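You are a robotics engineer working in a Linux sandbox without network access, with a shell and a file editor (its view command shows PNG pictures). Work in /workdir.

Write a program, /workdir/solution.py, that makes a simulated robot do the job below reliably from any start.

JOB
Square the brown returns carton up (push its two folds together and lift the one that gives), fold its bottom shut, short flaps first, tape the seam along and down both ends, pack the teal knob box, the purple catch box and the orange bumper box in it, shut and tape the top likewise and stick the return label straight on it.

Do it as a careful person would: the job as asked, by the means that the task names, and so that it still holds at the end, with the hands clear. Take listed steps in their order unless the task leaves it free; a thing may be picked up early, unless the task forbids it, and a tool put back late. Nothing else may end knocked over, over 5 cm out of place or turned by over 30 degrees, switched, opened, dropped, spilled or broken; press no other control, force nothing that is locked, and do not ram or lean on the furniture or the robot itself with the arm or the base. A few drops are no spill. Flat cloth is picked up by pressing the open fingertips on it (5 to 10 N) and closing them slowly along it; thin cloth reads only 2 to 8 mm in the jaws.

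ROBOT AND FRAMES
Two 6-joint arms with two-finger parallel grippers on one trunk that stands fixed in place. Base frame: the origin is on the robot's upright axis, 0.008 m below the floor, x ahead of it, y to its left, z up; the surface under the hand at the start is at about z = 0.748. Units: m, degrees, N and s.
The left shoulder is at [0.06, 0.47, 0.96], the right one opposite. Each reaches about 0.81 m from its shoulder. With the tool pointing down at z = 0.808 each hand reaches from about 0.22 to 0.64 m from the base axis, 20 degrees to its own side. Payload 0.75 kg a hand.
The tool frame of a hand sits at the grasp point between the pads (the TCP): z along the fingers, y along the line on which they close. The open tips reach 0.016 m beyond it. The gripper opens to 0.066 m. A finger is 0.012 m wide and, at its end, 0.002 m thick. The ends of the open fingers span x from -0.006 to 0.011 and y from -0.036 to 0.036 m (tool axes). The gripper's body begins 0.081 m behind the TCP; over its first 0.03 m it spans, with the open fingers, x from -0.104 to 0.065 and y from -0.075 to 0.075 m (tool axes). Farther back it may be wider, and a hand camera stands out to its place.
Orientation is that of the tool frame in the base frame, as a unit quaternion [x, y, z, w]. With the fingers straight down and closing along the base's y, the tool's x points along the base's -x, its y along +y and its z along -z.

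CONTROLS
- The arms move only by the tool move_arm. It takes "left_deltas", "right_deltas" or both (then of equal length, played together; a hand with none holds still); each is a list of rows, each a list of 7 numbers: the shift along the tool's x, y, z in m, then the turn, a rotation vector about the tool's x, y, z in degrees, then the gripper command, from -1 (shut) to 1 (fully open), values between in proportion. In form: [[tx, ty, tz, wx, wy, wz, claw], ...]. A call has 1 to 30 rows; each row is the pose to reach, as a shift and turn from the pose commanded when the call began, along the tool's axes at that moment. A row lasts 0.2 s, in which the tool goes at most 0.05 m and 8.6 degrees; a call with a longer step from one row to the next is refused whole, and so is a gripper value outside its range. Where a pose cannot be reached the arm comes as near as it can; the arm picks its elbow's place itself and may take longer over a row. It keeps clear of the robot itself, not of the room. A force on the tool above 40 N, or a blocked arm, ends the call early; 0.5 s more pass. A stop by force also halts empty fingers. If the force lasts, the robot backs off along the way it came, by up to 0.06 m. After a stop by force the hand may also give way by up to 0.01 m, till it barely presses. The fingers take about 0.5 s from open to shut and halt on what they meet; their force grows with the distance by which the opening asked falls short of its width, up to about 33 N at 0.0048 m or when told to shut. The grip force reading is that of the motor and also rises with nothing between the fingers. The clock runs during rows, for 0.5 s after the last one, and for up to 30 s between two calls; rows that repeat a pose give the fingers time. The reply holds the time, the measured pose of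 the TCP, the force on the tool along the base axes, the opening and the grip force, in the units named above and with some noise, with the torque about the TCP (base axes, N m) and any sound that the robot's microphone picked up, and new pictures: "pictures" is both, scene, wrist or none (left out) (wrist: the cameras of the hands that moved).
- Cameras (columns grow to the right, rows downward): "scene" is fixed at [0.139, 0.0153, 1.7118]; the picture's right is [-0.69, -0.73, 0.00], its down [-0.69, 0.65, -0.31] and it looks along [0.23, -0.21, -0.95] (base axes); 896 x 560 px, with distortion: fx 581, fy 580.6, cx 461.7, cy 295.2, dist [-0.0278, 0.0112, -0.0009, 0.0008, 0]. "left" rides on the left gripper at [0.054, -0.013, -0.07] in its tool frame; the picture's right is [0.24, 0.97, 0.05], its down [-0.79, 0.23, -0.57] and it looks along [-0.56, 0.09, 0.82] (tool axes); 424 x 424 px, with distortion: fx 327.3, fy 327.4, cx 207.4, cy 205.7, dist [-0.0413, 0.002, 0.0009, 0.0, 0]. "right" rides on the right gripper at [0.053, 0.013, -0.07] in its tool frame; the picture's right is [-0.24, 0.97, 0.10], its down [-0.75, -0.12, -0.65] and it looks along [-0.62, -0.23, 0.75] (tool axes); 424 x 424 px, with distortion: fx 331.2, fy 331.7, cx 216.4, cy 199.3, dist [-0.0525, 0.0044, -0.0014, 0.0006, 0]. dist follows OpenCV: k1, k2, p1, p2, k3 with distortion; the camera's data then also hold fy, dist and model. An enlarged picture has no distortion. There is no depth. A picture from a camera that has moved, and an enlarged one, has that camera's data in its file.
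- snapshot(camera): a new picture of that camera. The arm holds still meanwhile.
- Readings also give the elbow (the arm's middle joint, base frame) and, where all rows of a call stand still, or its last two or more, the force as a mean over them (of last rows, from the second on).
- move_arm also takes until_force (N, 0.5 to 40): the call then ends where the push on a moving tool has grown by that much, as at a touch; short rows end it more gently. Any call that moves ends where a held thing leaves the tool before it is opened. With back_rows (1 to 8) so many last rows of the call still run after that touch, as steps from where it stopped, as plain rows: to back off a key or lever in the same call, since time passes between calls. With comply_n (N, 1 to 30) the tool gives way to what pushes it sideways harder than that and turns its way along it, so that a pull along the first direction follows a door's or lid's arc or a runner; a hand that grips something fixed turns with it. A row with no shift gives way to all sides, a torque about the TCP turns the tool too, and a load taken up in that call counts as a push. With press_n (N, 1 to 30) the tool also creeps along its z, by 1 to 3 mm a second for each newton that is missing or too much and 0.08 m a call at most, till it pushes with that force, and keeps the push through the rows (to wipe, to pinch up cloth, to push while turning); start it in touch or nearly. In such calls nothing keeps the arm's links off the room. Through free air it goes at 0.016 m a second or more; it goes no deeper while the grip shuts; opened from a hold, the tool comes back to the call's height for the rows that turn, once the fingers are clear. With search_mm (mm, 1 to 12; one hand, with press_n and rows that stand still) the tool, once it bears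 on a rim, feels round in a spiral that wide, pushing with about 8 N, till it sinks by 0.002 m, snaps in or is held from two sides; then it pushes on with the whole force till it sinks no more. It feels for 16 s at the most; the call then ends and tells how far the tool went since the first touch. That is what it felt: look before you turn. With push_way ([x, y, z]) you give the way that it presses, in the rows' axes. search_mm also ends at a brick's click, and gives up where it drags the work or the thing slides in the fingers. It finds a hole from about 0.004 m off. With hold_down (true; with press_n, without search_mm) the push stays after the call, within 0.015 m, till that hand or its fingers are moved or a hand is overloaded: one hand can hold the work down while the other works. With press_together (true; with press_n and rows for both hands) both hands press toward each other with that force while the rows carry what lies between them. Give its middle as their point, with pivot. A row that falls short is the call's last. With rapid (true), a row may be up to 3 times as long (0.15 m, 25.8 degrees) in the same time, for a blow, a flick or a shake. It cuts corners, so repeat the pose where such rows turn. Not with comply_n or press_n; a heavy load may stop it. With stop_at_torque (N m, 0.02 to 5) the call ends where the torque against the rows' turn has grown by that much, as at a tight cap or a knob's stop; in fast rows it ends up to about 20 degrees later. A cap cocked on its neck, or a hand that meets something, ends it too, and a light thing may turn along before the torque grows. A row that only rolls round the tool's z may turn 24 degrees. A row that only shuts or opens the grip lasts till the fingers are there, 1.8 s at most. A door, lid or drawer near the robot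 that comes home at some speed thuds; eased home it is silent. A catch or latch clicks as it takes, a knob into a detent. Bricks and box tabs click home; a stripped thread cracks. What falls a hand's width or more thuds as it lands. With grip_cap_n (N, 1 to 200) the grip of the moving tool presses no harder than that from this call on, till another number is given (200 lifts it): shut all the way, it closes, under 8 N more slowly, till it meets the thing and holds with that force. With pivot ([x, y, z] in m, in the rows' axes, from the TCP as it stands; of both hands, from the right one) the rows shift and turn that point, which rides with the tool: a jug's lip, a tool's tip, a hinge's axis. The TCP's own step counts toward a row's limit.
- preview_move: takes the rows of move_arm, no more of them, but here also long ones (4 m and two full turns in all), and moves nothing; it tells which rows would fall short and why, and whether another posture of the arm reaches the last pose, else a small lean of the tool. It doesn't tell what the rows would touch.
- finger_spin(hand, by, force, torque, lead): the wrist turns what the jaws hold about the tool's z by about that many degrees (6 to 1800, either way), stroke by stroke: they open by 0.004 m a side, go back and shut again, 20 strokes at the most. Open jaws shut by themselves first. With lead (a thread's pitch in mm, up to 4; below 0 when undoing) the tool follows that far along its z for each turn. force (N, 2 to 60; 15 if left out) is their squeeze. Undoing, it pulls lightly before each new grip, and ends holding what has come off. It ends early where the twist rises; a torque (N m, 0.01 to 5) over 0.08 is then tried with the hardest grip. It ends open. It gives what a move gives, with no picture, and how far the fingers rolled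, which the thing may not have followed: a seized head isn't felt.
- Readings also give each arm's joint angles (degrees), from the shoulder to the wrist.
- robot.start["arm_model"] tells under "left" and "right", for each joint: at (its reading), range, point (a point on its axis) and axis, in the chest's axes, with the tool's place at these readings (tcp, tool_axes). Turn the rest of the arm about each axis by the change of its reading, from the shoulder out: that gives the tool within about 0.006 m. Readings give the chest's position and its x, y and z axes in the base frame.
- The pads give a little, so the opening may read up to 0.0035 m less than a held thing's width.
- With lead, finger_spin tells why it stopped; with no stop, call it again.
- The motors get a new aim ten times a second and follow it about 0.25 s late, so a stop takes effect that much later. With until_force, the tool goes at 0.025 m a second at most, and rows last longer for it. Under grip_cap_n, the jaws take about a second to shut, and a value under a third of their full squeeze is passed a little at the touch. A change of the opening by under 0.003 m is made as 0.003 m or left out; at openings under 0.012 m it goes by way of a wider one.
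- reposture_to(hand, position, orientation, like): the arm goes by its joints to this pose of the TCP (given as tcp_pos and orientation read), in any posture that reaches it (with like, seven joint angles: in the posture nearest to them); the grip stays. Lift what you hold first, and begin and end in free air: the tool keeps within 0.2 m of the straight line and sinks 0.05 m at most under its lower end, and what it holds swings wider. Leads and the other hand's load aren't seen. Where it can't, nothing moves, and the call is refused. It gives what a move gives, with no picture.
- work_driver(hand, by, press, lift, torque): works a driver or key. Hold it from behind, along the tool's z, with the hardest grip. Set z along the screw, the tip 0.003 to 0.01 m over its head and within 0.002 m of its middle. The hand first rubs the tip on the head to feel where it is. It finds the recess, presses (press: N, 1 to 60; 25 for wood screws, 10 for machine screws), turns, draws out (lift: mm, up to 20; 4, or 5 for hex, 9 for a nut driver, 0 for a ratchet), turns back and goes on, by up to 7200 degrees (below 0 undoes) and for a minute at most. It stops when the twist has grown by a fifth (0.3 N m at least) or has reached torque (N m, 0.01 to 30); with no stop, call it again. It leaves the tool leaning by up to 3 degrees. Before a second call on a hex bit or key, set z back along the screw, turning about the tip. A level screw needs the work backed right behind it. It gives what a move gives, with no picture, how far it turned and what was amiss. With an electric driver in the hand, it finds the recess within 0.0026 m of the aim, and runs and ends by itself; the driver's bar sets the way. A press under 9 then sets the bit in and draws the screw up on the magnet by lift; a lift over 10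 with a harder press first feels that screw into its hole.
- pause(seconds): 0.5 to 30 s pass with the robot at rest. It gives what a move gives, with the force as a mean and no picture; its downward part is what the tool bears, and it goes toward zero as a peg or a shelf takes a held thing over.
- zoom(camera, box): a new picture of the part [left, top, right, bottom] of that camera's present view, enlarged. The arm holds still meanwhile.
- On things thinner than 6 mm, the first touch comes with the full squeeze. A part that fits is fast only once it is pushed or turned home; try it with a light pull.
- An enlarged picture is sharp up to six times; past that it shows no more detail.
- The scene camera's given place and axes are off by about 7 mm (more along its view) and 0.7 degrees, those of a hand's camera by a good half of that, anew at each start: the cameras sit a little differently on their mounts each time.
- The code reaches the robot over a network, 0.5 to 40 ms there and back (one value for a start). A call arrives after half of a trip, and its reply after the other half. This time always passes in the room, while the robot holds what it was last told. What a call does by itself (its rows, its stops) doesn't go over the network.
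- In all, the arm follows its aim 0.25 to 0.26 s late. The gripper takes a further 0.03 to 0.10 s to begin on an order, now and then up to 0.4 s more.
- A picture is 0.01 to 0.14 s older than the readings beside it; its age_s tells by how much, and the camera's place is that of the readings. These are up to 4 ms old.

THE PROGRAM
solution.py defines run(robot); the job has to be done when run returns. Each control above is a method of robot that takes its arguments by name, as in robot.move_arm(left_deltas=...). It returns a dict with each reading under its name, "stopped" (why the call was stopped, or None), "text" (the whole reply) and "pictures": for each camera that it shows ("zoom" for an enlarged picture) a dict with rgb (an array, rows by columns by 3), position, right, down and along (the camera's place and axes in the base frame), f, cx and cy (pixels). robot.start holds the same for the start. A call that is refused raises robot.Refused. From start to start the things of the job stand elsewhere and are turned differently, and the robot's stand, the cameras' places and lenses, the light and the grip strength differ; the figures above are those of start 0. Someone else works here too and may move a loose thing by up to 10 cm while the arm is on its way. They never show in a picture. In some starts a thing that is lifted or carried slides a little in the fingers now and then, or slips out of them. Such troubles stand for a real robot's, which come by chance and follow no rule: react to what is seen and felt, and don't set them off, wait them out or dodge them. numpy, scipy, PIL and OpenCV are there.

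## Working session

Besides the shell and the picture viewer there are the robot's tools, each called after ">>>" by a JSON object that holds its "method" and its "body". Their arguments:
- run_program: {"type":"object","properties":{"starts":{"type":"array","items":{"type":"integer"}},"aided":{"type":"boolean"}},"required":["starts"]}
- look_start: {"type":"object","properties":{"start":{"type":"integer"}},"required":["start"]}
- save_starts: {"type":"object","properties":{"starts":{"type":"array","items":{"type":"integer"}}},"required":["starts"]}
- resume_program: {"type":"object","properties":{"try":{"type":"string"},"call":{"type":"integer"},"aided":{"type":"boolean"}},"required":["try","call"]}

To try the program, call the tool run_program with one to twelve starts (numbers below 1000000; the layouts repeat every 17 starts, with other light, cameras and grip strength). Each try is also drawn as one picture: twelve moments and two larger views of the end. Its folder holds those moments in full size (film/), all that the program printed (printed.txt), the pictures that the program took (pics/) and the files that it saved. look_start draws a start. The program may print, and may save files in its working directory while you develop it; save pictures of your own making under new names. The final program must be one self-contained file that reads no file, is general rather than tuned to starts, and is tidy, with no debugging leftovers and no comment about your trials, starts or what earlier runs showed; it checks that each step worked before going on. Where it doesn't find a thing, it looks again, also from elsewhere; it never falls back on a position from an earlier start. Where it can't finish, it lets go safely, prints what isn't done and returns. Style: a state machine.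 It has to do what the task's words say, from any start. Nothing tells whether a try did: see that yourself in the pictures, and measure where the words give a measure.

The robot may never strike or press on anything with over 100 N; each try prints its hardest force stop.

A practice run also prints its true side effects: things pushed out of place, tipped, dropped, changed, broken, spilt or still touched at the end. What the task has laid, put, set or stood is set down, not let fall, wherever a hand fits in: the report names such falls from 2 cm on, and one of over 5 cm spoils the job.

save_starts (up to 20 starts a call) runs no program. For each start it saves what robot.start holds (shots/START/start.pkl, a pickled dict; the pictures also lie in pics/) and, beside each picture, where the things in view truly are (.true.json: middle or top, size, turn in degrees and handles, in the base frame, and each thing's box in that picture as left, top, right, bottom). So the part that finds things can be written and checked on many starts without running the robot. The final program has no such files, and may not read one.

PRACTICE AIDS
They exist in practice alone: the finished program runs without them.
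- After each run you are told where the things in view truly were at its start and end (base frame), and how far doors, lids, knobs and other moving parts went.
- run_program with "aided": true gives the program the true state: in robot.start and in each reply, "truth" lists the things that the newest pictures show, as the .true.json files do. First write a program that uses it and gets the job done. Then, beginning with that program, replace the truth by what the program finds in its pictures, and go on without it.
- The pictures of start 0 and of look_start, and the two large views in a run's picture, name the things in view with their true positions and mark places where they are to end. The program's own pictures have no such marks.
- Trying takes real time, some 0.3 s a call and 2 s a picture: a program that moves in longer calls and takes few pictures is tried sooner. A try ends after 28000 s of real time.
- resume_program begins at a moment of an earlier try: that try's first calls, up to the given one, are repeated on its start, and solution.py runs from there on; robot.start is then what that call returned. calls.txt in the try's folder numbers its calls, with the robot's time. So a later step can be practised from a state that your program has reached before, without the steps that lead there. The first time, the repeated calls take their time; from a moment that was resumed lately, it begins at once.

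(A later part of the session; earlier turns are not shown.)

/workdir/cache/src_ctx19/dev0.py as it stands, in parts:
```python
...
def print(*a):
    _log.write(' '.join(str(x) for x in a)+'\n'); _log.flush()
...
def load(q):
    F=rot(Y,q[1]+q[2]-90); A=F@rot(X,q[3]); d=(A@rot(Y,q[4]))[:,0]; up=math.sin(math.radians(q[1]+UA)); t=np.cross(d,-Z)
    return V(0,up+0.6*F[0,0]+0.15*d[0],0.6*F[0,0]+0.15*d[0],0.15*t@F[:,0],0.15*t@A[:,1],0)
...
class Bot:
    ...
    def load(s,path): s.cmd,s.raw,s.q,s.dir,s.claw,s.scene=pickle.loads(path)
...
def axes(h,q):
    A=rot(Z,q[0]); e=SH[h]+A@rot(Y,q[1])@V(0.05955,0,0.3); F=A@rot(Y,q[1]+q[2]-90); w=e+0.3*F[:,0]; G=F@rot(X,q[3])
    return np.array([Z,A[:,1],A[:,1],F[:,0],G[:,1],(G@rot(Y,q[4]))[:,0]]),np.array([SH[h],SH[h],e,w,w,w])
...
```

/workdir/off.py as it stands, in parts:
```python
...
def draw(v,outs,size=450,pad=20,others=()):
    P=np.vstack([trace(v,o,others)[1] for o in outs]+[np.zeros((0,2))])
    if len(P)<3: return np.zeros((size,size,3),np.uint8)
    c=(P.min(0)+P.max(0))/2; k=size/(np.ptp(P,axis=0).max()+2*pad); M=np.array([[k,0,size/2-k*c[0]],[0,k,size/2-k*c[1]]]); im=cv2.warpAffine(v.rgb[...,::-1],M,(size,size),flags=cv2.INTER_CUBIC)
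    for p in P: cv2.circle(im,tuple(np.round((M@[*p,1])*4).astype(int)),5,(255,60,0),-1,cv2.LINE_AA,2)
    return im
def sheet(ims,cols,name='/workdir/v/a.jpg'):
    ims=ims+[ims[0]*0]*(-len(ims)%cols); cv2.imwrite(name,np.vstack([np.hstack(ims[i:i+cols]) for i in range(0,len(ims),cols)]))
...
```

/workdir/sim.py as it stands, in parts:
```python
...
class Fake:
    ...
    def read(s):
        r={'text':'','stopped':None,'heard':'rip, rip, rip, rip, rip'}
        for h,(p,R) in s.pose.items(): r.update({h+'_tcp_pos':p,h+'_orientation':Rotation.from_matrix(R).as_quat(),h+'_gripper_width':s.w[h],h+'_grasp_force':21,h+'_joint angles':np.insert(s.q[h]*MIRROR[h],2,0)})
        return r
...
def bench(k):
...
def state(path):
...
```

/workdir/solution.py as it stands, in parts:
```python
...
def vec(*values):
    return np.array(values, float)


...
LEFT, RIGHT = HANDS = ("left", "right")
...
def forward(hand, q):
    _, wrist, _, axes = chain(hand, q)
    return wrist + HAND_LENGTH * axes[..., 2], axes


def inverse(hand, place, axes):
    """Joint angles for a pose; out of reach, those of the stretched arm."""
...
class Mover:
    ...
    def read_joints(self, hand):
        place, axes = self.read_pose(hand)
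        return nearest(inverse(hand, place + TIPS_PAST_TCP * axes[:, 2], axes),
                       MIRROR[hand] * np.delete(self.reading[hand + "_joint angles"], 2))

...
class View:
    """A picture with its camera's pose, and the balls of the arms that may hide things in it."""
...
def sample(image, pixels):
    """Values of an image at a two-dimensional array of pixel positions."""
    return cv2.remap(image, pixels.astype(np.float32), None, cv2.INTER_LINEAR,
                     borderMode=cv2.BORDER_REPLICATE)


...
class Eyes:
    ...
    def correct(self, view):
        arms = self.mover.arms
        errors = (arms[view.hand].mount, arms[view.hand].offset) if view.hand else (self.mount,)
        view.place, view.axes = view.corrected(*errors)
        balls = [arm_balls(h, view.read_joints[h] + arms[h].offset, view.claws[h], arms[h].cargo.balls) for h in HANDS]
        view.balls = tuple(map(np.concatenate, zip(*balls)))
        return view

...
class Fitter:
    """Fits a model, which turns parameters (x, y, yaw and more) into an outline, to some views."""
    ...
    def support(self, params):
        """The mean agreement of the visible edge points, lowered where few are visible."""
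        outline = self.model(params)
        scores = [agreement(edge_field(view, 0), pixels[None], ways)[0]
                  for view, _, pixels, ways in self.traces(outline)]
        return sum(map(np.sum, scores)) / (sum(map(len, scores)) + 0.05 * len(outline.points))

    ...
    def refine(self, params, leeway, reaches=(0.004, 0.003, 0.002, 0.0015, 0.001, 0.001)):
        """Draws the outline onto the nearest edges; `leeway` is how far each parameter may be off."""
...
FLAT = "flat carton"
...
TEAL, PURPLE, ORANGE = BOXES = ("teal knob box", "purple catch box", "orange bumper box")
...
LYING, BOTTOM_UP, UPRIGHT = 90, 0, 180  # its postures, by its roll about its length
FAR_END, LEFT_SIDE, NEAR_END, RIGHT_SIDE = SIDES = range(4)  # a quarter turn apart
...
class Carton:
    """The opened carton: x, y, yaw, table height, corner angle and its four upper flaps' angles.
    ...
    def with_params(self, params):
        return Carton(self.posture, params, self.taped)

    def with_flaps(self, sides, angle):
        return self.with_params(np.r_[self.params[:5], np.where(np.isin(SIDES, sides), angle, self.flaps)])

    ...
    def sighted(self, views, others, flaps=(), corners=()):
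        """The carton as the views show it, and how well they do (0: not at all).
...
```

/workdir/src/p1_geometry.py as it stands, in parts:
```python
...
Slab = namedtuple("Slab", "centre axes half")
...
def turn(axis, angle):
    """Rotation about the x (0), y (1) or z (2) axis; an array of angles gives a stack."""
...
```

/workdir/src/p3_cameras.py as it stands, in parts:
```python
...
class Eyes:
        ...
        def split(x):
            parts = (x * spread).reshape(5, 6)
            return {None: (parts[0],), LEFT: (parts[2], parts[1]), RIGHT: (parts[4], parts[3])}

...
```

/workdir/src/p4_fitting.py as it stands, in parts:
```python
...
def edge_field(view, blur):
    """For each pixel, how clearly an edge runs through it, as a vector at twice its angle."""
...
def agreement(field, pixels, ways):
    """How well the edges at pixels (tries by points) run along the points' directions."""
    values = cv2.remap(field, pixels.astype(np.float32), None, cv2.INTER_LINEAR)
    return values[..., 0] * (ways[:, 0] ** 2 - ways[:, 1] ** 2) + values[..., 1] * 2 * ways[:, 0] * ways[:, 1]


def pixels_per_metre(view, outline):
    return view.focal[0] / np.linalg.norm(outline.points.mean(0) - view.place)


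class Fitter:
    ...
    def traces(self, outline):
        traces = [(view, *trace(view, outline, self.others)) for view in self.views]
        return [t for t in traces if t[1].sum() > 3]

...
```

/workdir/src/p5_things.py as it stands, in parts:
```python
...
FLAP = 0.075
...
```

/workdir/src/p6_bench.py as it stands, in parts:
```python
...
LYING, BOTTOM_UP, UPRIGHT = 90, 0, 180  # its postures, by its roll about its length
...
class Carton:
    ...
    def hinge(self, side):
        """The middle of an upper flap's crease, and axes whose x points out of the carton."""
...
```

```bash
cd /workdir; cat exp/t_carton.py; cat off.py; sed -n '/^class Eyes/,/def calibrate/p' src/p3_cameras.py; cat runs/119_start916/pics/412_left.json; ./B MAKE_ROOM
```

```text
# t_carton.py part nparts [glob]: refit all standing-carton looks; the prior is the truth of the previous look plus noise-free
exec(open('/workdir/off.py').read())
def LOG(*a): pass
def true_params(T,extra):
    c=T.get('c')
    if not c or abs(c['tilt']-90)>3: return None
    p=extra['thing']; yaw=p[2]+wrap(c['yaw']-p[2],180); LW=[t['now'] for k,t in T.items() if k.startswith('c left wall') and 'now' in t]
    if not LW: return None
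    up=extra['posture']==UPRIGHT; cor=180-LW[0] if up else LW[0]
    m=vec(*c['centre'])+(-1 if up else 1)*(0.075*heading(yaw+cor)+0.00175*heading(yaw+90))
    return vec(m[0],m[1],yaw,p[3],cor)
if __name__=='__main__':
  part,n=int(sys.argv[1]),int(sys.argv[2]); out={}
  for f in sorted(glob.glob(sys.argv[3] if len(sys.argv)>3 else '/workdir/runs/08[01]_*/look_*_carton.pkl'))[part::n]:
    views,T,extra=load(f)
    if extra['posture']==LYING: continue
    t=true_params(T,extra)
    if t is None: continue
    t0=time.time(); c,s=Carton(extra['posture'],extra['thing'],extra['taped']).sighted(views,[Slab(*o) for o in extra['others']],**extra['loose'])
    err=lambda p:np.r_[(p-t)[:2]@turn(2,t[2])[:2,:2]*1000,p[2]-t[2],p[4]-t[4]] 
    out[f]=dict(e=err(c.params[:5]),e0=err(extra['thing'][:5]),s=s,n=''.join((v.hand or 's')[0] for v in views),t=time.time()-t0)
  pickle.dump(out,open(f'/tmp/tc{part}.pkl','wb'))
import glob,pickle,types,os,sys,time
for _f in sorted(glob.glob('/workdir/src/p[0-9]*.py')): exec(compile(open(_f).read(),_f,'exec'))
np.set_printoptions(precision=3,suppress=True,linewidth=200)
def LOG(*a): pass
def load(path):
    D,extra=pickle.load(open(path,'rb')); V=[]
    for d in D:
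        v=View.__new__(View); v.__dict__.update(d); v.rgb=cv2.imdecode(d['rgb'],1); v.fields={}; V.append(v)
    T={}
    for v in V: T.update(v.truth)
    return V,T,extra
def fake(V):
    m=Mover(types.SimpleNamespace(start=None))
    for a in m.arms.values(): a.q=np.zeros(6)
    e=Eyes.__new__(Eyes); e.mover=m; e.mount=np.zeros(6); e.overview=V[-1]; return m,e
def true_table(T):
    o=[T[k]['centre'][2]-d for k,d in(('c',.00175),('c back wall',.0108),('return label',.0751)) if k in T]+[T[k]['foot_top_z'][0] for k in T if 'box' in k]
    return np.mean(o)
def draw(v,outs,size=450,pad=20,others=()):
    P=np.vstack([trace(v,o,others)[1] for o in outs]+[np.zeros((0,2))])
    if len(P)<3: return np.zeros((size,size,3),np.uint8)
    c=(P.min(0)+P.max(0))/2; k=size/(np.ptp(P,axis=0).max()+2*pad); M=np.array([[k,0,size/2-k*c[0]],[0,k,size/2-k*c[1]]]); im=cv2.warpAffine(v.rgb[...,::-1],M,(size,size),flags=cv2.INTER_CUBIC)
    for p in P: cv2.circle(im,tuple(np.round((M@[*p,1])*4).astype(int)),5,(255,60,0),-1,cv2.LINE_AA,2)
    return im
def sheet(ims,cols,name='/workdir/v/a.jpg'):
    ims=ims+[ims[0]*0]*(-len(ims)%cols); cv2.imwrite(name,np.vstack([np.hstack(ims[i:i+cols]) for i in range(0,len(ims),cols)]))
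def best_views(V,o,n): return sorted(V,key=lambda v:-v.sees(o.points).mean()**2*pixels_per_metre(v,o))[:n]
def SPOT(*a): pass
class Eyes:
    """Takes pictures and knows the errors of the cameras' stated poses."""

    def __init__(self, mover):
        self.mover = mover
        self.mount = np.zeros(6)
        self.overview = self.view(mover.robot.start["pictures"]["scene"])

    def view(self, picture, hand=None):
        joints = {h: self.mover.read_joints(h) for h in HANDS}
        claws = {h: claw_for(self.mover.opening(h)) for h in HANDS}
        return self.correct(View(picture, hand, joints, claws))

    def correct(self, view):
        arms = self.mover.arms
        errors = (arms[view.hand].mount, arms[view.hand].offset) if view.hand else (self.mount,)
        view.place, view.axes = view.corrected(*errors)
        balls = [arm_balls(h, view.read_joints[h] + arms[h].offset, view.claws[h], arms[h].cargo.balls) for h in HANDS]
        view.balls = tuple(map(np.concatenate, zip(*balls)))
        return view

    def wrist(self, hand):
        return self.view(self.mover.robot.snapshot(camera=hand)["pictures"][hand], hand)

    def scene(self, centre, radius):
        """The scene camera's enlarged view of a ball of space."""
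        whole = self.overview
        size = vec(*whole.rgb.shape[1::-1]) - 1
        half = whole.focal * radius / np.linalg.norm(centre - whole.place)
        middle = np.clip(whole.project(centre), 20, size - 20)
        box = [int(v) for v in np.clip([middle - half, middle + half], 0, size).ravel()]
        return self.view(self.mover.robot.zoom(camera="scene", box=box)["pictures"]["zoom"])

    def calibrate(self, views):
{"position": [0.2688, 0.2351, 1.212], "right": [0.8799, 0.4615, -0.1131], "down": [0.3462, -0.4592, 0.8181], "along": [0.3256, -0.759, -0.5638], "f": 330.7, "cx": 203.7, "cy": 203.5, "fy": 330.3, "dist": [-0.094, 0.0225, -0.0014, 0.0007, 0], "model": "radial", "age_s": 0.052}built
```

>>> {"method": "run_program", "body": {"starts": [916], "aided": true}}

```text
start 916: the program ran to its end; ended at 45 s after 28 calls; force stops 0; side effects: none; picture: runs/120_start916/film.png
truly, at the start (base frame, m): brown returns carton middle [0.355, -0.208, 0.735], turned -88.0 degrees; teal knob box middle [0.283, -0.061, 0.752], turned -6.0 degrees; brown returns carton inside top [0.311, -0.21, 0.812], turned -88.0 degrees; purple catch box middle [0.351, 0.067, 0.751], turned 96.0 degrees; orange bumper box middle [0.232, 0.035, 0.749], turned 102.0 degrees; return label middle [0.474, 0.025, 0.808], turned -88.0 degrees; label feeder middle [0.5, 0.025, 0.771], turned -88.0 degrees; brown returns carton left wall middle [0.354, -0.173, 0.742], turned to 2.0 degrees (shut 90.0, open 0.0); brown returns carton left bottom flap middle [0.269, -0.176, 0.742], turned to 0.0 degrees (shut 90.0, open 0.0); brown returns carton front bottom flap middle [0.266, -0.211, 0.735], turned to 0.0 degrees (shut 90.0, open 0.0); brown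 returns carton back wall middle [0.359, -0.358, 0.744], turned to 178.0 degrees (shut 90.0, open 0.0); brown returns carton left top flap middle [0.439, -0.171, 0.742], turned to 0.0 degrees (shut 90.0, open 0.0); brown returns carton front top flap middle [0.444, -0.206, 0.735], turned to 0.0 degrees (shut 90.0, open 0.0); brown returns carton back bottom flap middle [0.27, -0.361, 0.744], turned to 0.0 degrees (shut 90.0, open 0.0); brown returns carton back top flap middle [0.448, -0.356, 0.744], turned to 0.0 degrees (shut 90.0, open 0.0); door panel middle [0.4, 0.201, 0.748], turned 2.0 degrees
truly, at the end (base frame, m): brown returns carton middle [0.355, -0.208, 0.735], turned -88.0 degrees; teal knob box middle [0.283, -0.061, 0.752], turned -6.0 degrees; brown returns carton inside top [0.311, -0.21, 0.812], turned -88.0 degrees; purple catch box middle [0.351, 0.067, 0.751], turned 96.0 degrees; orange bumper box middle [0.232, 0.035, 0.749], turned 102.0 degrees; return label middle [0.474, 0.025, 0.808], turned -88.0 degrees; red tape gun middle [0.386, -0.567, 0.762], turned 34.0 degrees; brown returns carton back bottom flap middle [0.27, -0.361, 0.744], turned to 0.0 degrees (shut 90.0, open 0.0); brown returns carton right wall middle [0.36, -0.394, 0.738], turned to 2.0 degrees (shut 90.0, open 0.0); plain stile middle [0.367, 0.292, 0.743], turned -178.0 degrees; brown returns carton back wall middle [0.359, -0.358, 0.744], turned to 178.0 degrees (shut 90.0, open 0.0); brown returns carton back top flap middle [0.448, -0.356, 0.744], turned to 0.0 degrees (shut 90.0, open 0.0); door panel middle [0.26, 0.189, 0.748], turned 2.0 degrees; door panel middle [0.4, 0.201, 0.748], turned 2.0 degrees; door leaflet middle [0.639, 0.544, 0.866], turned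 -88.0 degrees
truly, parts that move: brown returns carton left wall turns from 90 (shut) to 0 (open) degrees: 2 at the start, 2 to 2 on the way, 2 at the end; brown returns carton left bottom flap turns from 90 (shut) to 0 (open) degrees: 0 at the start, 0 to 0 on the way, 0 at the end; brown returns carton front bottom flap turns from 90 (shut) to 0 (open) degrees: 0 at the start, 0 to 0 on the way, 0 at the end; brown returns carton back wall turns from 90 (shut) to 0 (open) degrees: 178 at the start, 178 to 178 on the way, 178 at the end; brown returns carton left top flap turns from 90 (shut) to 0 (open) degrees: 0 at the start, 0 to 0 on the way, 0 at the end; brown returns carton front top flap turns from 90 (shut) to 0 (open) degrees: 0 at the start, 0 to 0 on the way, 0 at the end; brown returns carton back bottom flap turns from 90 (shut) to 0 (open) degrees: 0 at the start, 0 to 0 on the way, 0 at the end; brown returns carton back top flap turns from 90 (shut) to 0 (open) degrees: 0 at the start, 0 to 0 on the way, 0 at the end
```

```bash
cd /workdir; cp cache/final_119.py solution.py; cat > exp/t_916.py <<'E'
exec(open('/workdir/sim.py').read())
import json
from PIL import Image
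j=state('runs/120_start916/state_028.pkl'); eyes=j.bench.eyes
SV,_,_=load('runs/120_start916/look_028_survey.pkl')
rel={}
for v in SV:
    if v.hand: p,R=forward(v.hand,v.read_joints[v.hand]); rel[v.hand]=((v.stated[0]-p)@R,R.T@v.stated[1])
def pic(f):
    d=json.load(open(f[:-3]+'json')); d['rgb']=np.array(Image.open(f).convert('RGB')); return d
P=sorted(glob.glob('runs/119_start916/pics/*.png'))
def triple(i):
    s,l,r=map(pic,P[i:i+3]); Q={}
    for h,d in ((LEFT,l),(RIGHT,r)):
        v=View(d); R=v.axes@rel[h][1].T; Q[h]=inverse(h,v.place-R@rel[h][0],R)
    return [eyes.correct(View(d,h,Q,{LEFT:1,RIGHT:1})) for d,h in ((s,None),(l,LEFT),(r,RIGHT))]
I=[i for i in range(len(P)-2) if 'zoom' in P[i] and 'left' in P[i+1] and 'right' in P[i+2]][-20:]
others=j.bench.others(FLAT,TEAL)
c0=Carton(BOTTOM_UP,vec(0.361,-0.159,-31,j.bench.table,90,93,0,92,0))
if __name__=='__main__':
  for i in I:
    V=triple(i); c,s=c0.sighted(V,others,flaps=[NEAR_END])
    f=Fitter(lambda p:c.with_params(p).outline,V,others)
    print(P[i][-12:],c.params,round(s,3),[round(f.support(f.refine(c.with_flaps([2],a).params,vec(0.01,0.01,4,0,3,3,3,3,3))),3) for a in (45,99)])
  sheet([draw(v,[k.outline],500,others=others) for k in (c,c.with_flaps([2],100)) for v in V],3)
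E
python3 exp/t_916.py | sed 's/np.float32//g;s/np.float64//g'
```

```text
167_zoom.png [  0.364  -0.162 -34.553   0.73   89.939  94.535  -0.093  52.123   2.95 ] 0.371 [(0.368), (0.357)]
178_zoom.png [  0.364  -0.162 -34.513   0.73   89.836  94.511  -0.194  89.481   2.256] 0.361 [(0.369), (0.359)]
193_zoom.png [  0.359  -0.155 -31.776   0.73   90.659  94.516  -0.164  44.732   1.314] 0.383 [(0.382), (0.367)]
204_zoom.png [  0.359  -0.155 -31.813   0.73   90.57   94.188   0.1    44.836   0.356] 0.378 [(0.378), (0.372)]
219_zoom.png [  0.357  -0.149 -29.697   0.73   90.718  94.375   0.344  43.983   0.362] 0.389 [(0.389), (0.372)]
230_zoom.png [  0.357  -0.15  -29.652   0.73   90.657  93.732   0.243  44.46    0.671] 0.39 [(0.39), (0.383)]
245_zoom.png [  0.352  -0.143 -26.274   0.73   89.877  94.534  -0.062  98.769   1.786] 0.363 [(0.373), (0.366)]
255_zoom.png [  0.352  -0.143 -26.264   0.73   90.05   94.064   0.27   98.125   0.518] 0.374 [(0.373), (0.374)]
270_zoom.png [  0.35   -0.137 -23.046   0.73   89.819  95.07    0.084  44.005   0.308] 0.366 [(0.367), (0.373)]
281_zoom.png [  0.35   -0.137 -23.029   0.73   89.983  94.153   0.579  44.446   0.308] 0.377 [(0.377), (0.374)]
296_zoom.png [  0.345  -0.131 -19.899   0.73   89.535  95.058  -1.124  44.075   0.511] 0.363 [(0.361), (0.358)]
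306_zoom.png [  0.345  -0.131 -19.703   0.73   89.577  94.095  -0.824  44.587   0.249] 0.359 [(0.358), (0.357)]
321_zoom.png [  0.342  -0.125 -17.247   0.73   89.883  94.752  -1.043  44.535   0.754] 0.352 [(0.352), (0.345)]
332_zoom.png [  0.342  -0.124 -17.251   0.73   90.28   94.032  -0.501  44.772  -0.041] 0.358 [(0.358), (0.357)]
346_zoom.png [  0.336  -0.12  -14.46    0.73   89.782  94.461  -0.385  45.805   0.724] 0.351 [(0.352), (0.35)]
357_zoom.png [  0.336  -0.12  -14.467   0.73   90.082  93.877  -0.181  46.209   0.319] 0.361 [(0.36), (0.363)]
372_zoom.png [  0.332  -0.115 -12.183   0.73   90.336  94.422  -0.012  46.675   0.408] 0.36 [(0.36), (0.36)]
382_zoom.png [  0.332  -0.115 -11.978   0.73   90.292  93.957   0.108  46.945   0.236] 0.381 [(0.38), (0.377)]
397_zoom.png [  0.362  -0.17  -34.947   0.73   89.703  94.312  -0.212  39.9     2.808] 0.381 [(0.38), (0.37)]
411_zoom.png [  0.361  -0.164 -32.419   0.73   90.25   94.146  -0.218  40.47    0.42 ] 0.385 [(0.386), (0.38)]
```

View /workdir/v/a.jpg

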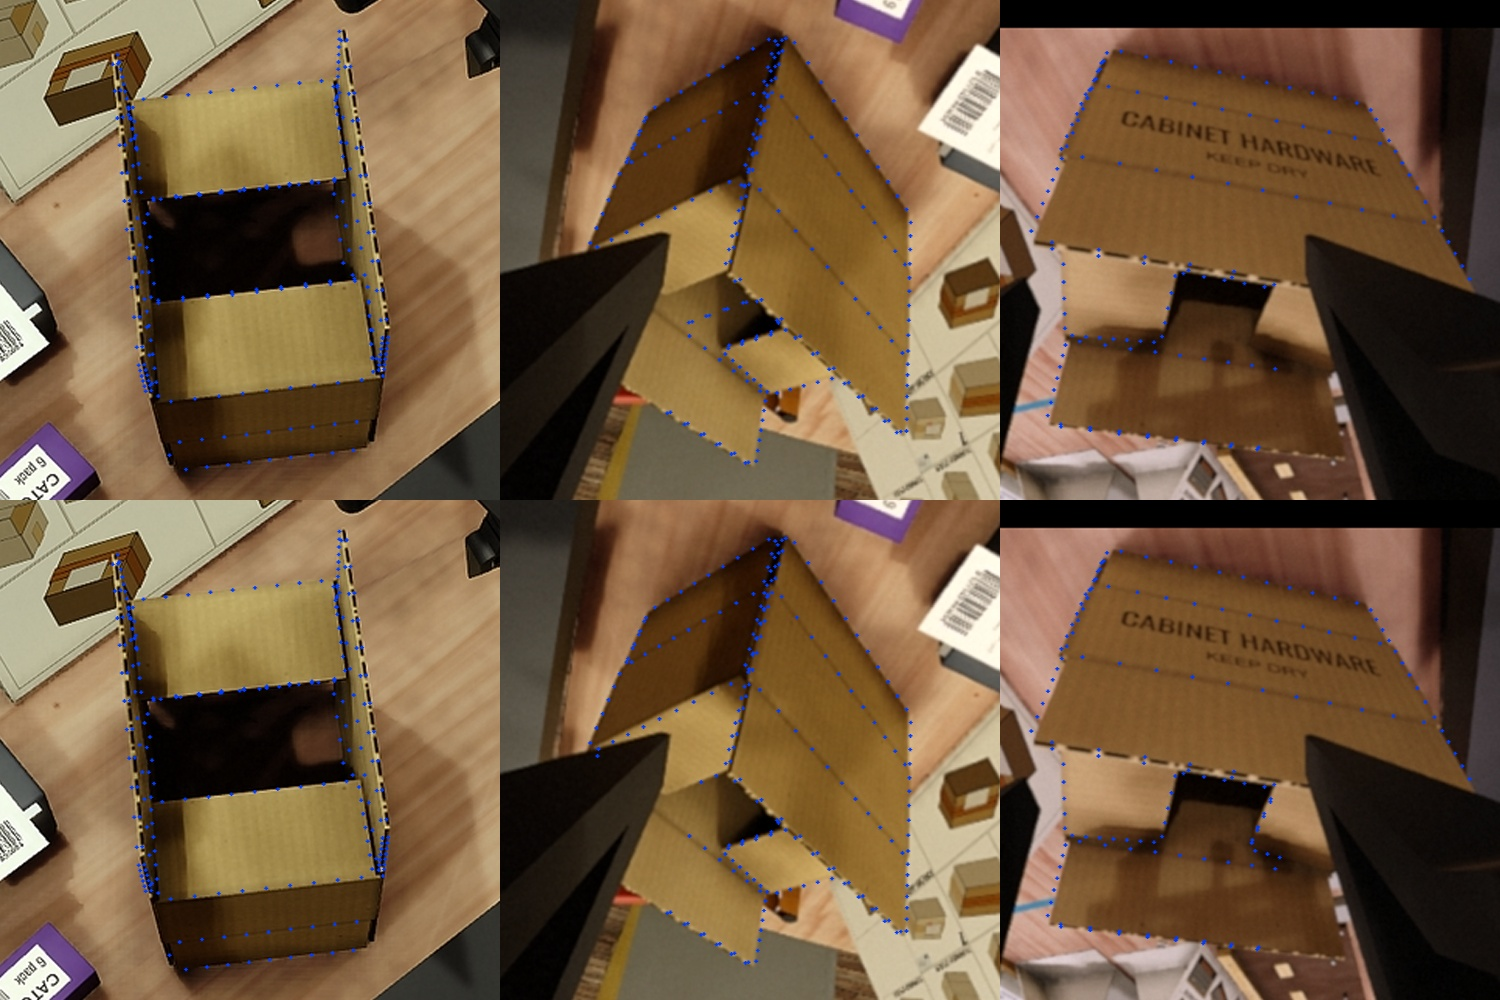

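```bash
cd /workdir; nproc; ls runs/*/look_*_carton.pkl | wc -l; cat > exp/t_sweep.py <<'E'
# collects, for each recorded look with truth, the sweep profiles of every upper flap
import sys
part,n=int(sys.argv[1]),int(sys.argv[2])
exec(open('/workdir/exp/t_916.py').read().split("if __name__")[0])
A=np.arange(-12,115,3); leeway=vec(0.01,0.01,4,0,3,3,3,3,3)
def profiles(c,V,others,side):
    f=Fitter(lambda p:c.with_params(p).outline,V,others); out=np.zeros((len(A),3,7))
    for k,a in enumerate(A):
        o=c.with_flaps([side],a).outline
        for view,seen,px,ways in f.traces(o):
            sc=pixels_per_metre(view,o); ag=agreement(edge_field(view,0.002*sc),px[None],ways)[0]
            d2=((px[:,None]-px)**2).sum(2); row=[sc,ag.sum(),len(ag)]
            for r in (0.002,0.004): w=1/np.exp(-d2/(r*sc)**2).sum(1); row+=[w@ag,w.sum()]
            out[k,V.index(view)]=row
    return out
R=[]
for i in I[2:][part::n]:
    V=triple(i); c,s=c0.sighted(V,others); R.append(('916',2,99,True,profiles(c,V,others,2)))
for fn in sorted(glob.glob('runs/09[2-9]_*/look_*_carton.pkl')+glob.glob('runs/1[01]*/look_*_carton.pkl'))[part::n]:
    D,extra=pickle.load(open(fn,'rb'))
    if extra['posture']==LYING or extra['taped'] or 'flaps' not in extra['loose']: continue
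    V,T,extra=load(fn); oth=[Slab(*o) for o in extra['others']]
    F=[t for k,t in T.items() if k.endswith('flap') and 'now' in t and ('top' in k)==(extra['posture']==UPRIGHT)]
    if not F: continue
    c,s=Carton(extra['posture'],extra['thing']).sighted(V,oth)
    for side in SIDES:
        h,ax=c.hinge(side); near=[t for t in F if np.linalg.norm(h+ax@turn(1,-t['now'])@vec(0,0,FLAP/2)-t['centre'])<0.015]
        if near and (side in extra['loose']['flaps'] or near[0]['now']<83): R.append((fn,side,near[0]['now'],side in extra['loose']['flaps'],profiles(c,V,oth,side)))
pickle.dump(R,open(f'/tmp/sw{part}.pkl','wb'))
E
export OMP_NUM_THREADS=1 OPENBLAS_NUM_THREADS=1; N=$(nproc); [ $N -gt 8 ] && N=8; rm -f /tmp/sw*.pkl; time (for i in $(seq 0 $((N-1))); do python3 exp/t_sweep.py $i $N & done; wait); ls /tmp/sw*
```

```text
2
4836
Still running in the background as job /tmp/bash_jobs.1000/bf68c7915caa (pid 15359).
```

```bash
cd /workdir; ls runs/09[2-9]_*/look_*_carton.pkl runs/1[01]*/look_*_carton.pkl | wc -l; ps aux | grep t_sweep | head -3; ls /tmp/sw* 2>/dev/null; ls -ltu --time-style=full-iso runs/*/look_*_carton.pkl | head -2
```

```text
3003
agent    15590  0.0  0.0   4320  2664 ?        S    08:05   0:00 grep t_sweep
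-rw-r--r-- 1 agent agent 1073707 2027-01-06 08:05:03.184972955 +0000 runs/094_start312/look_185_carton.pkl
-rw-r--r-- 1 agent agent 1406002 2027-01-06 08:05:03.184972955 +0000 runs/094_start312/look_195_carton.pkl
```

```bash
cd /workdir; L=$(ls -tu runs/*/look_*_carton.pkl | head -1); ls runs/09[2-9]_*/look_*_carton.pkl runs/1[01]*/look_*_carton.pkl | grep -n $L; cat /tmp/bash_jobs.1000/bf68c7915caa/stderr
```

```text
2196:runs/100_start608/look_247_carton.pkl
```

View /workdir/v/ends0.jpg

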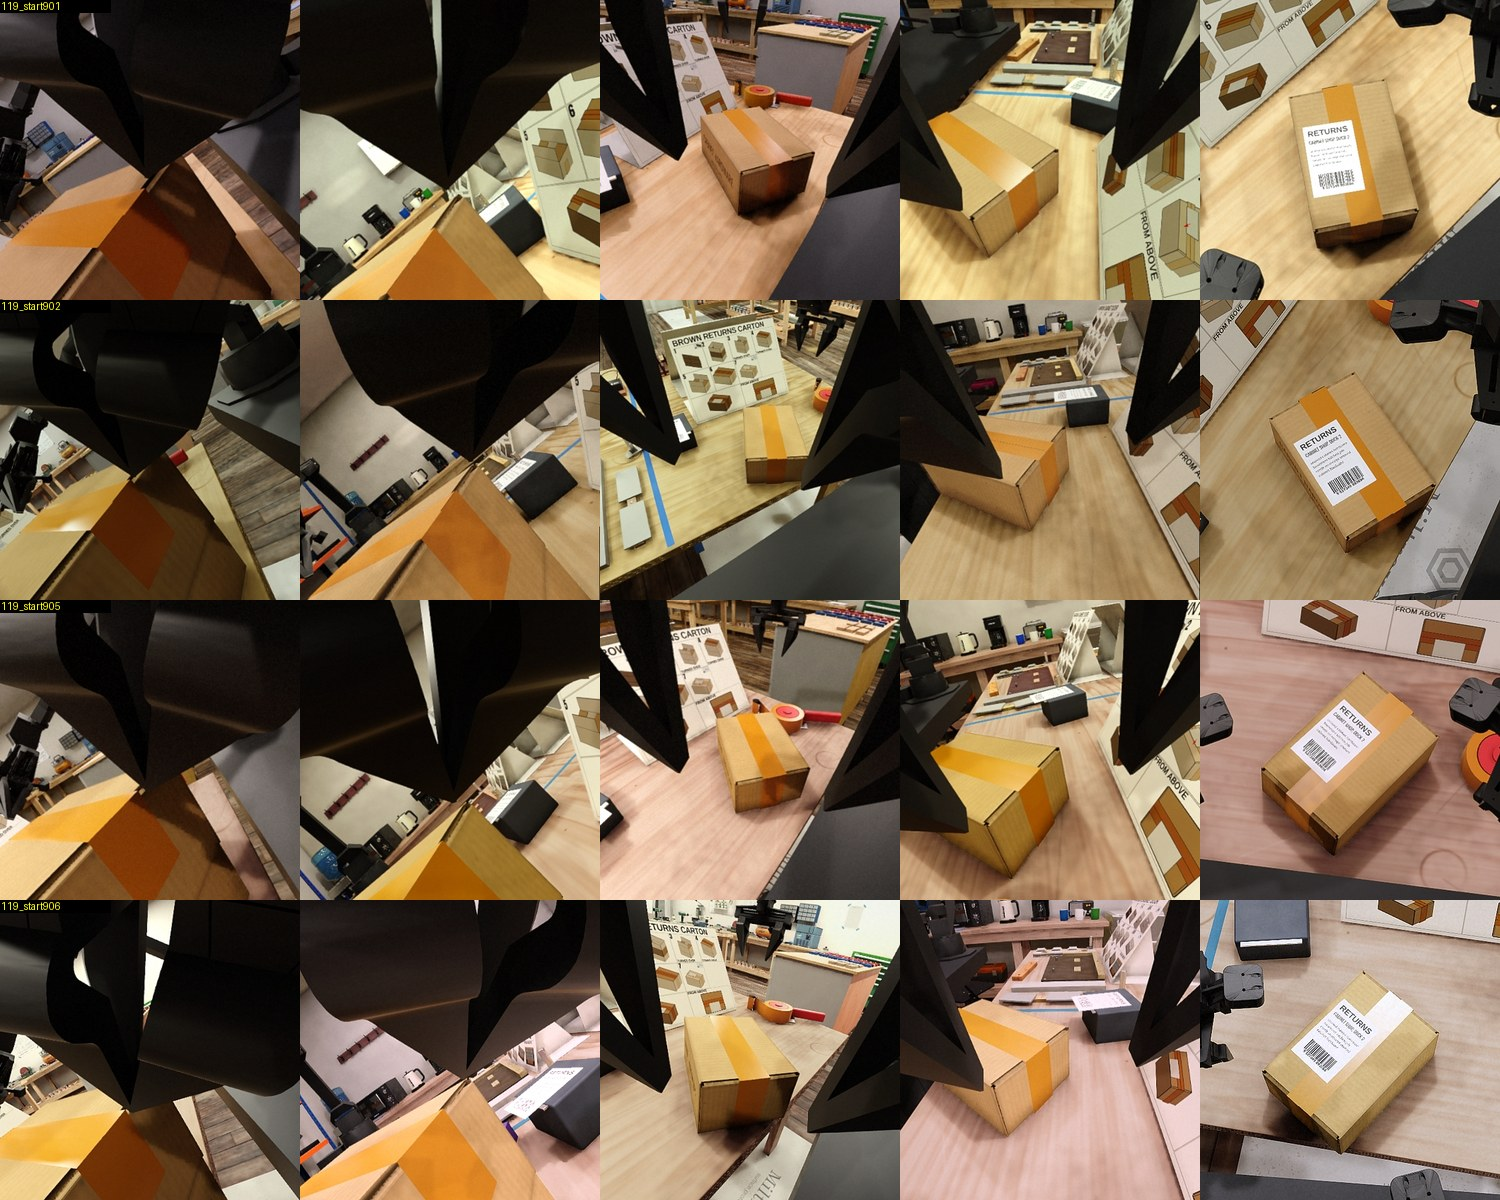

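View /workdir/v/ends1.jpg

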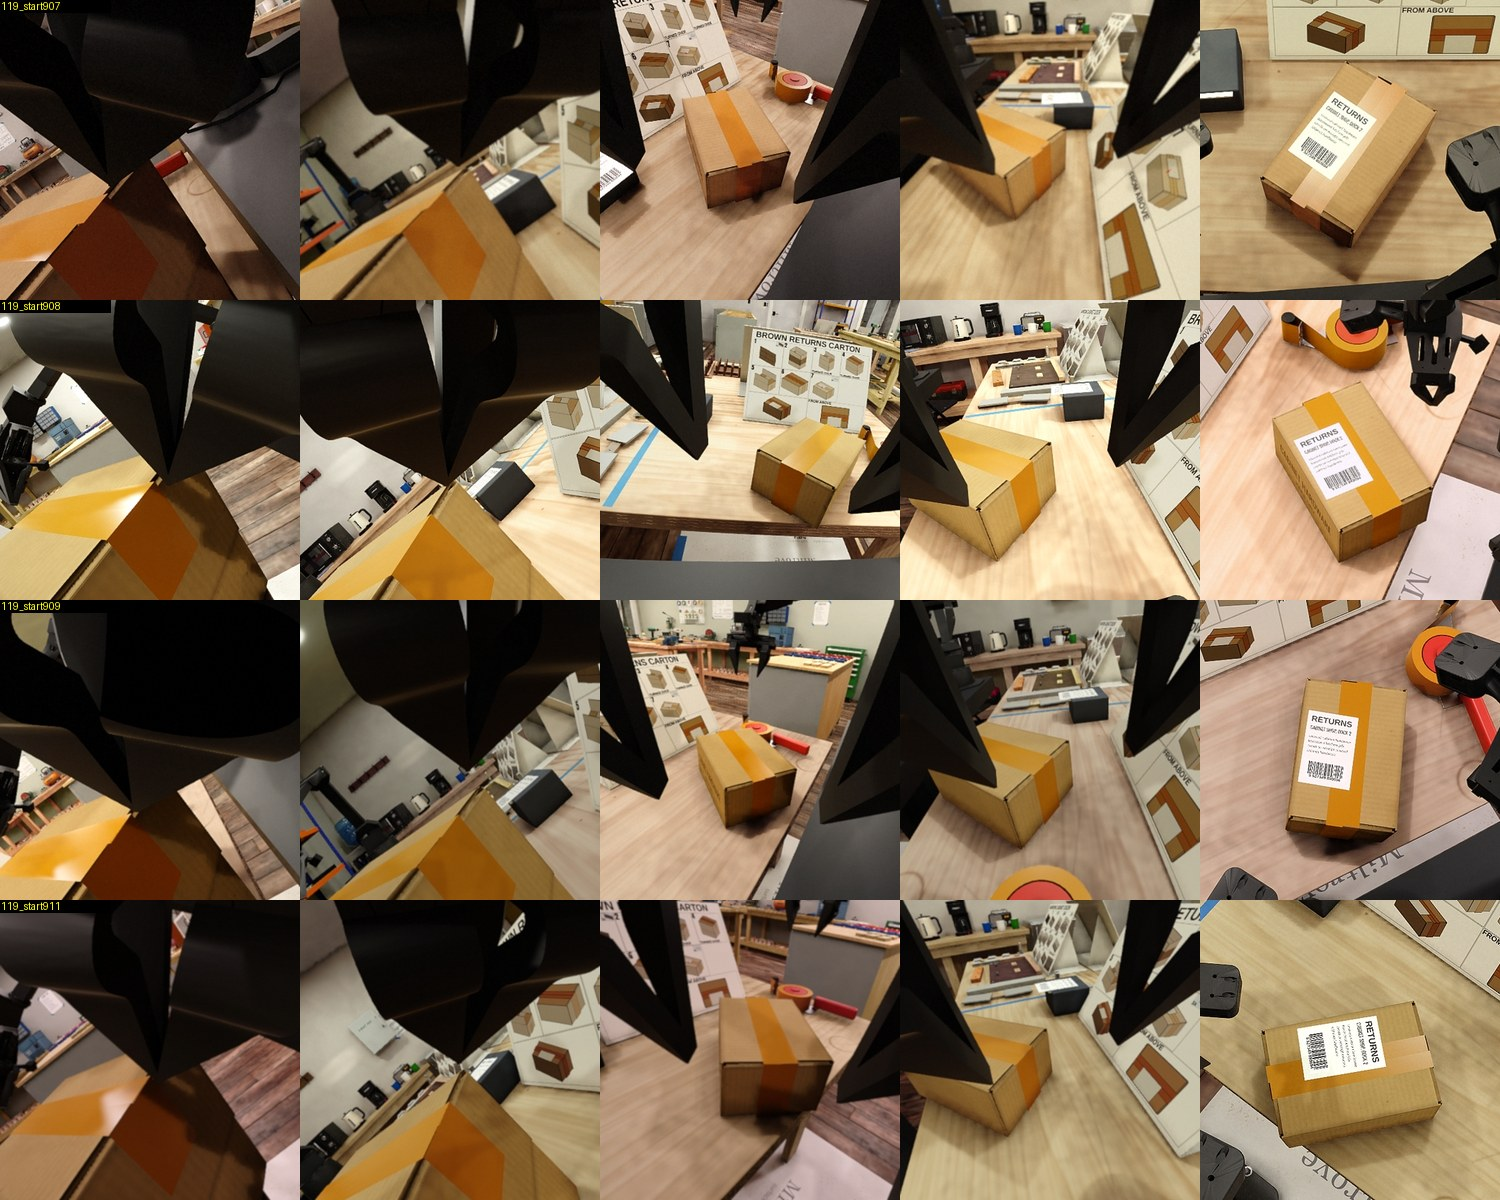

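View /workdir/v/ends2.jpg

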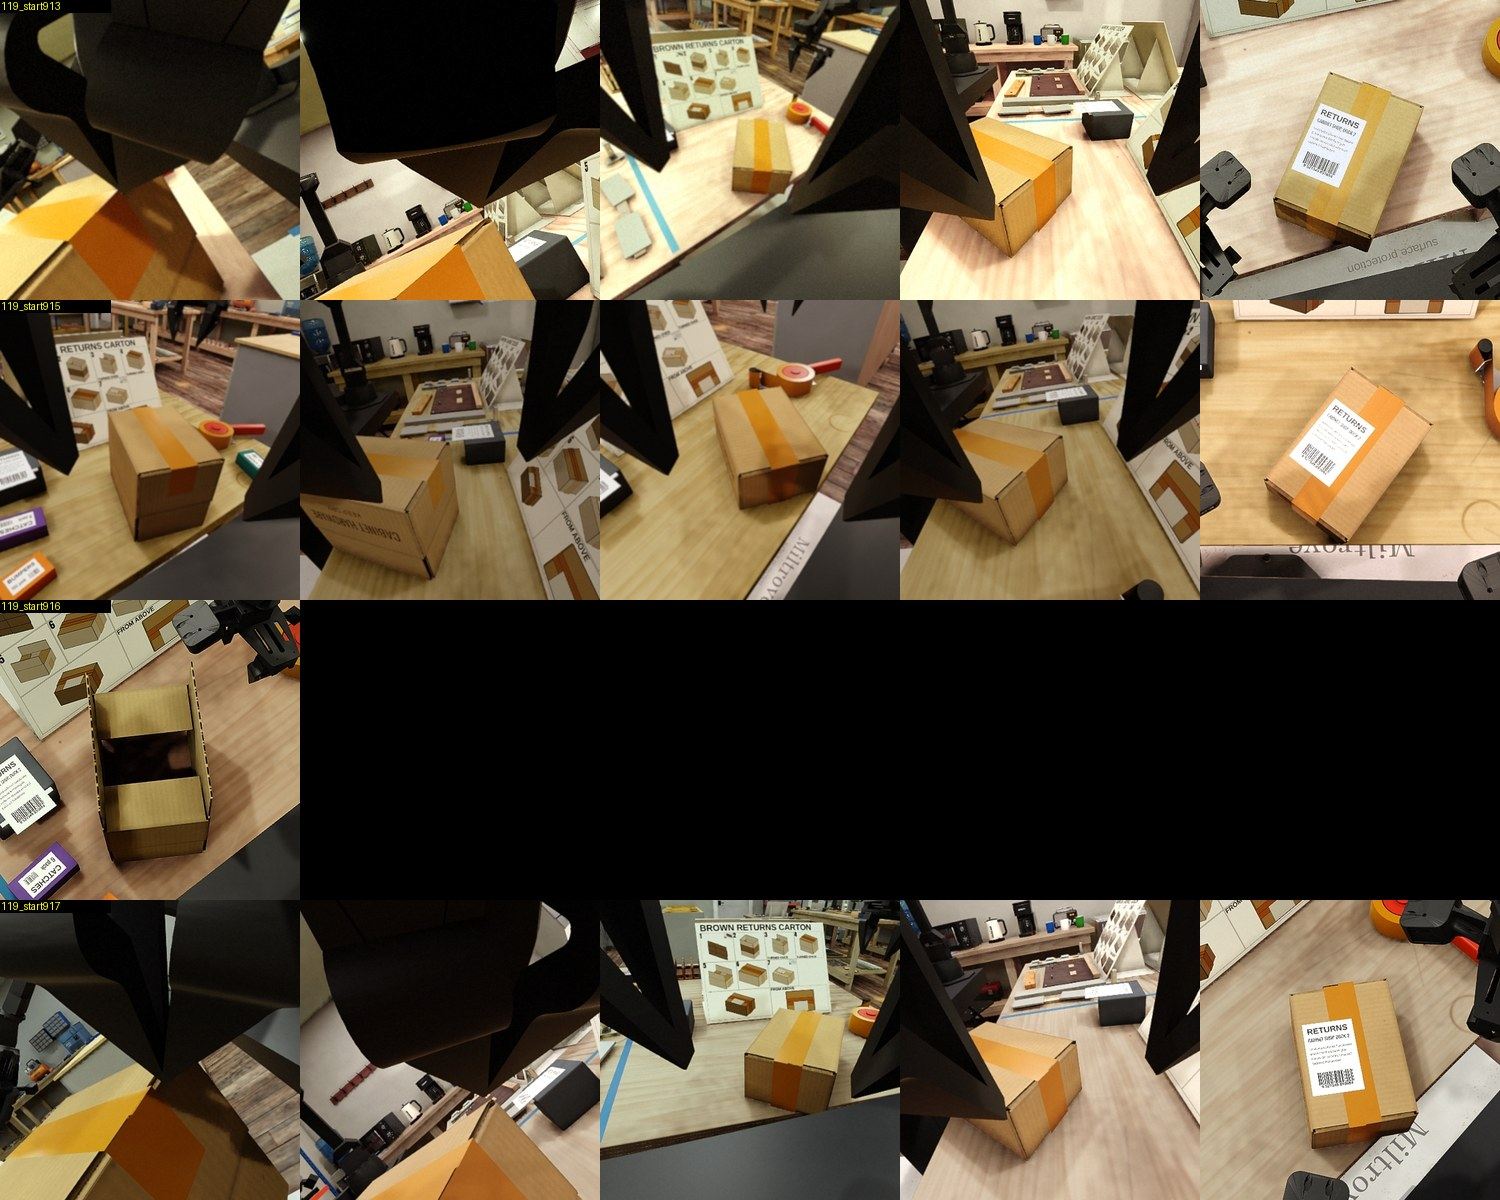

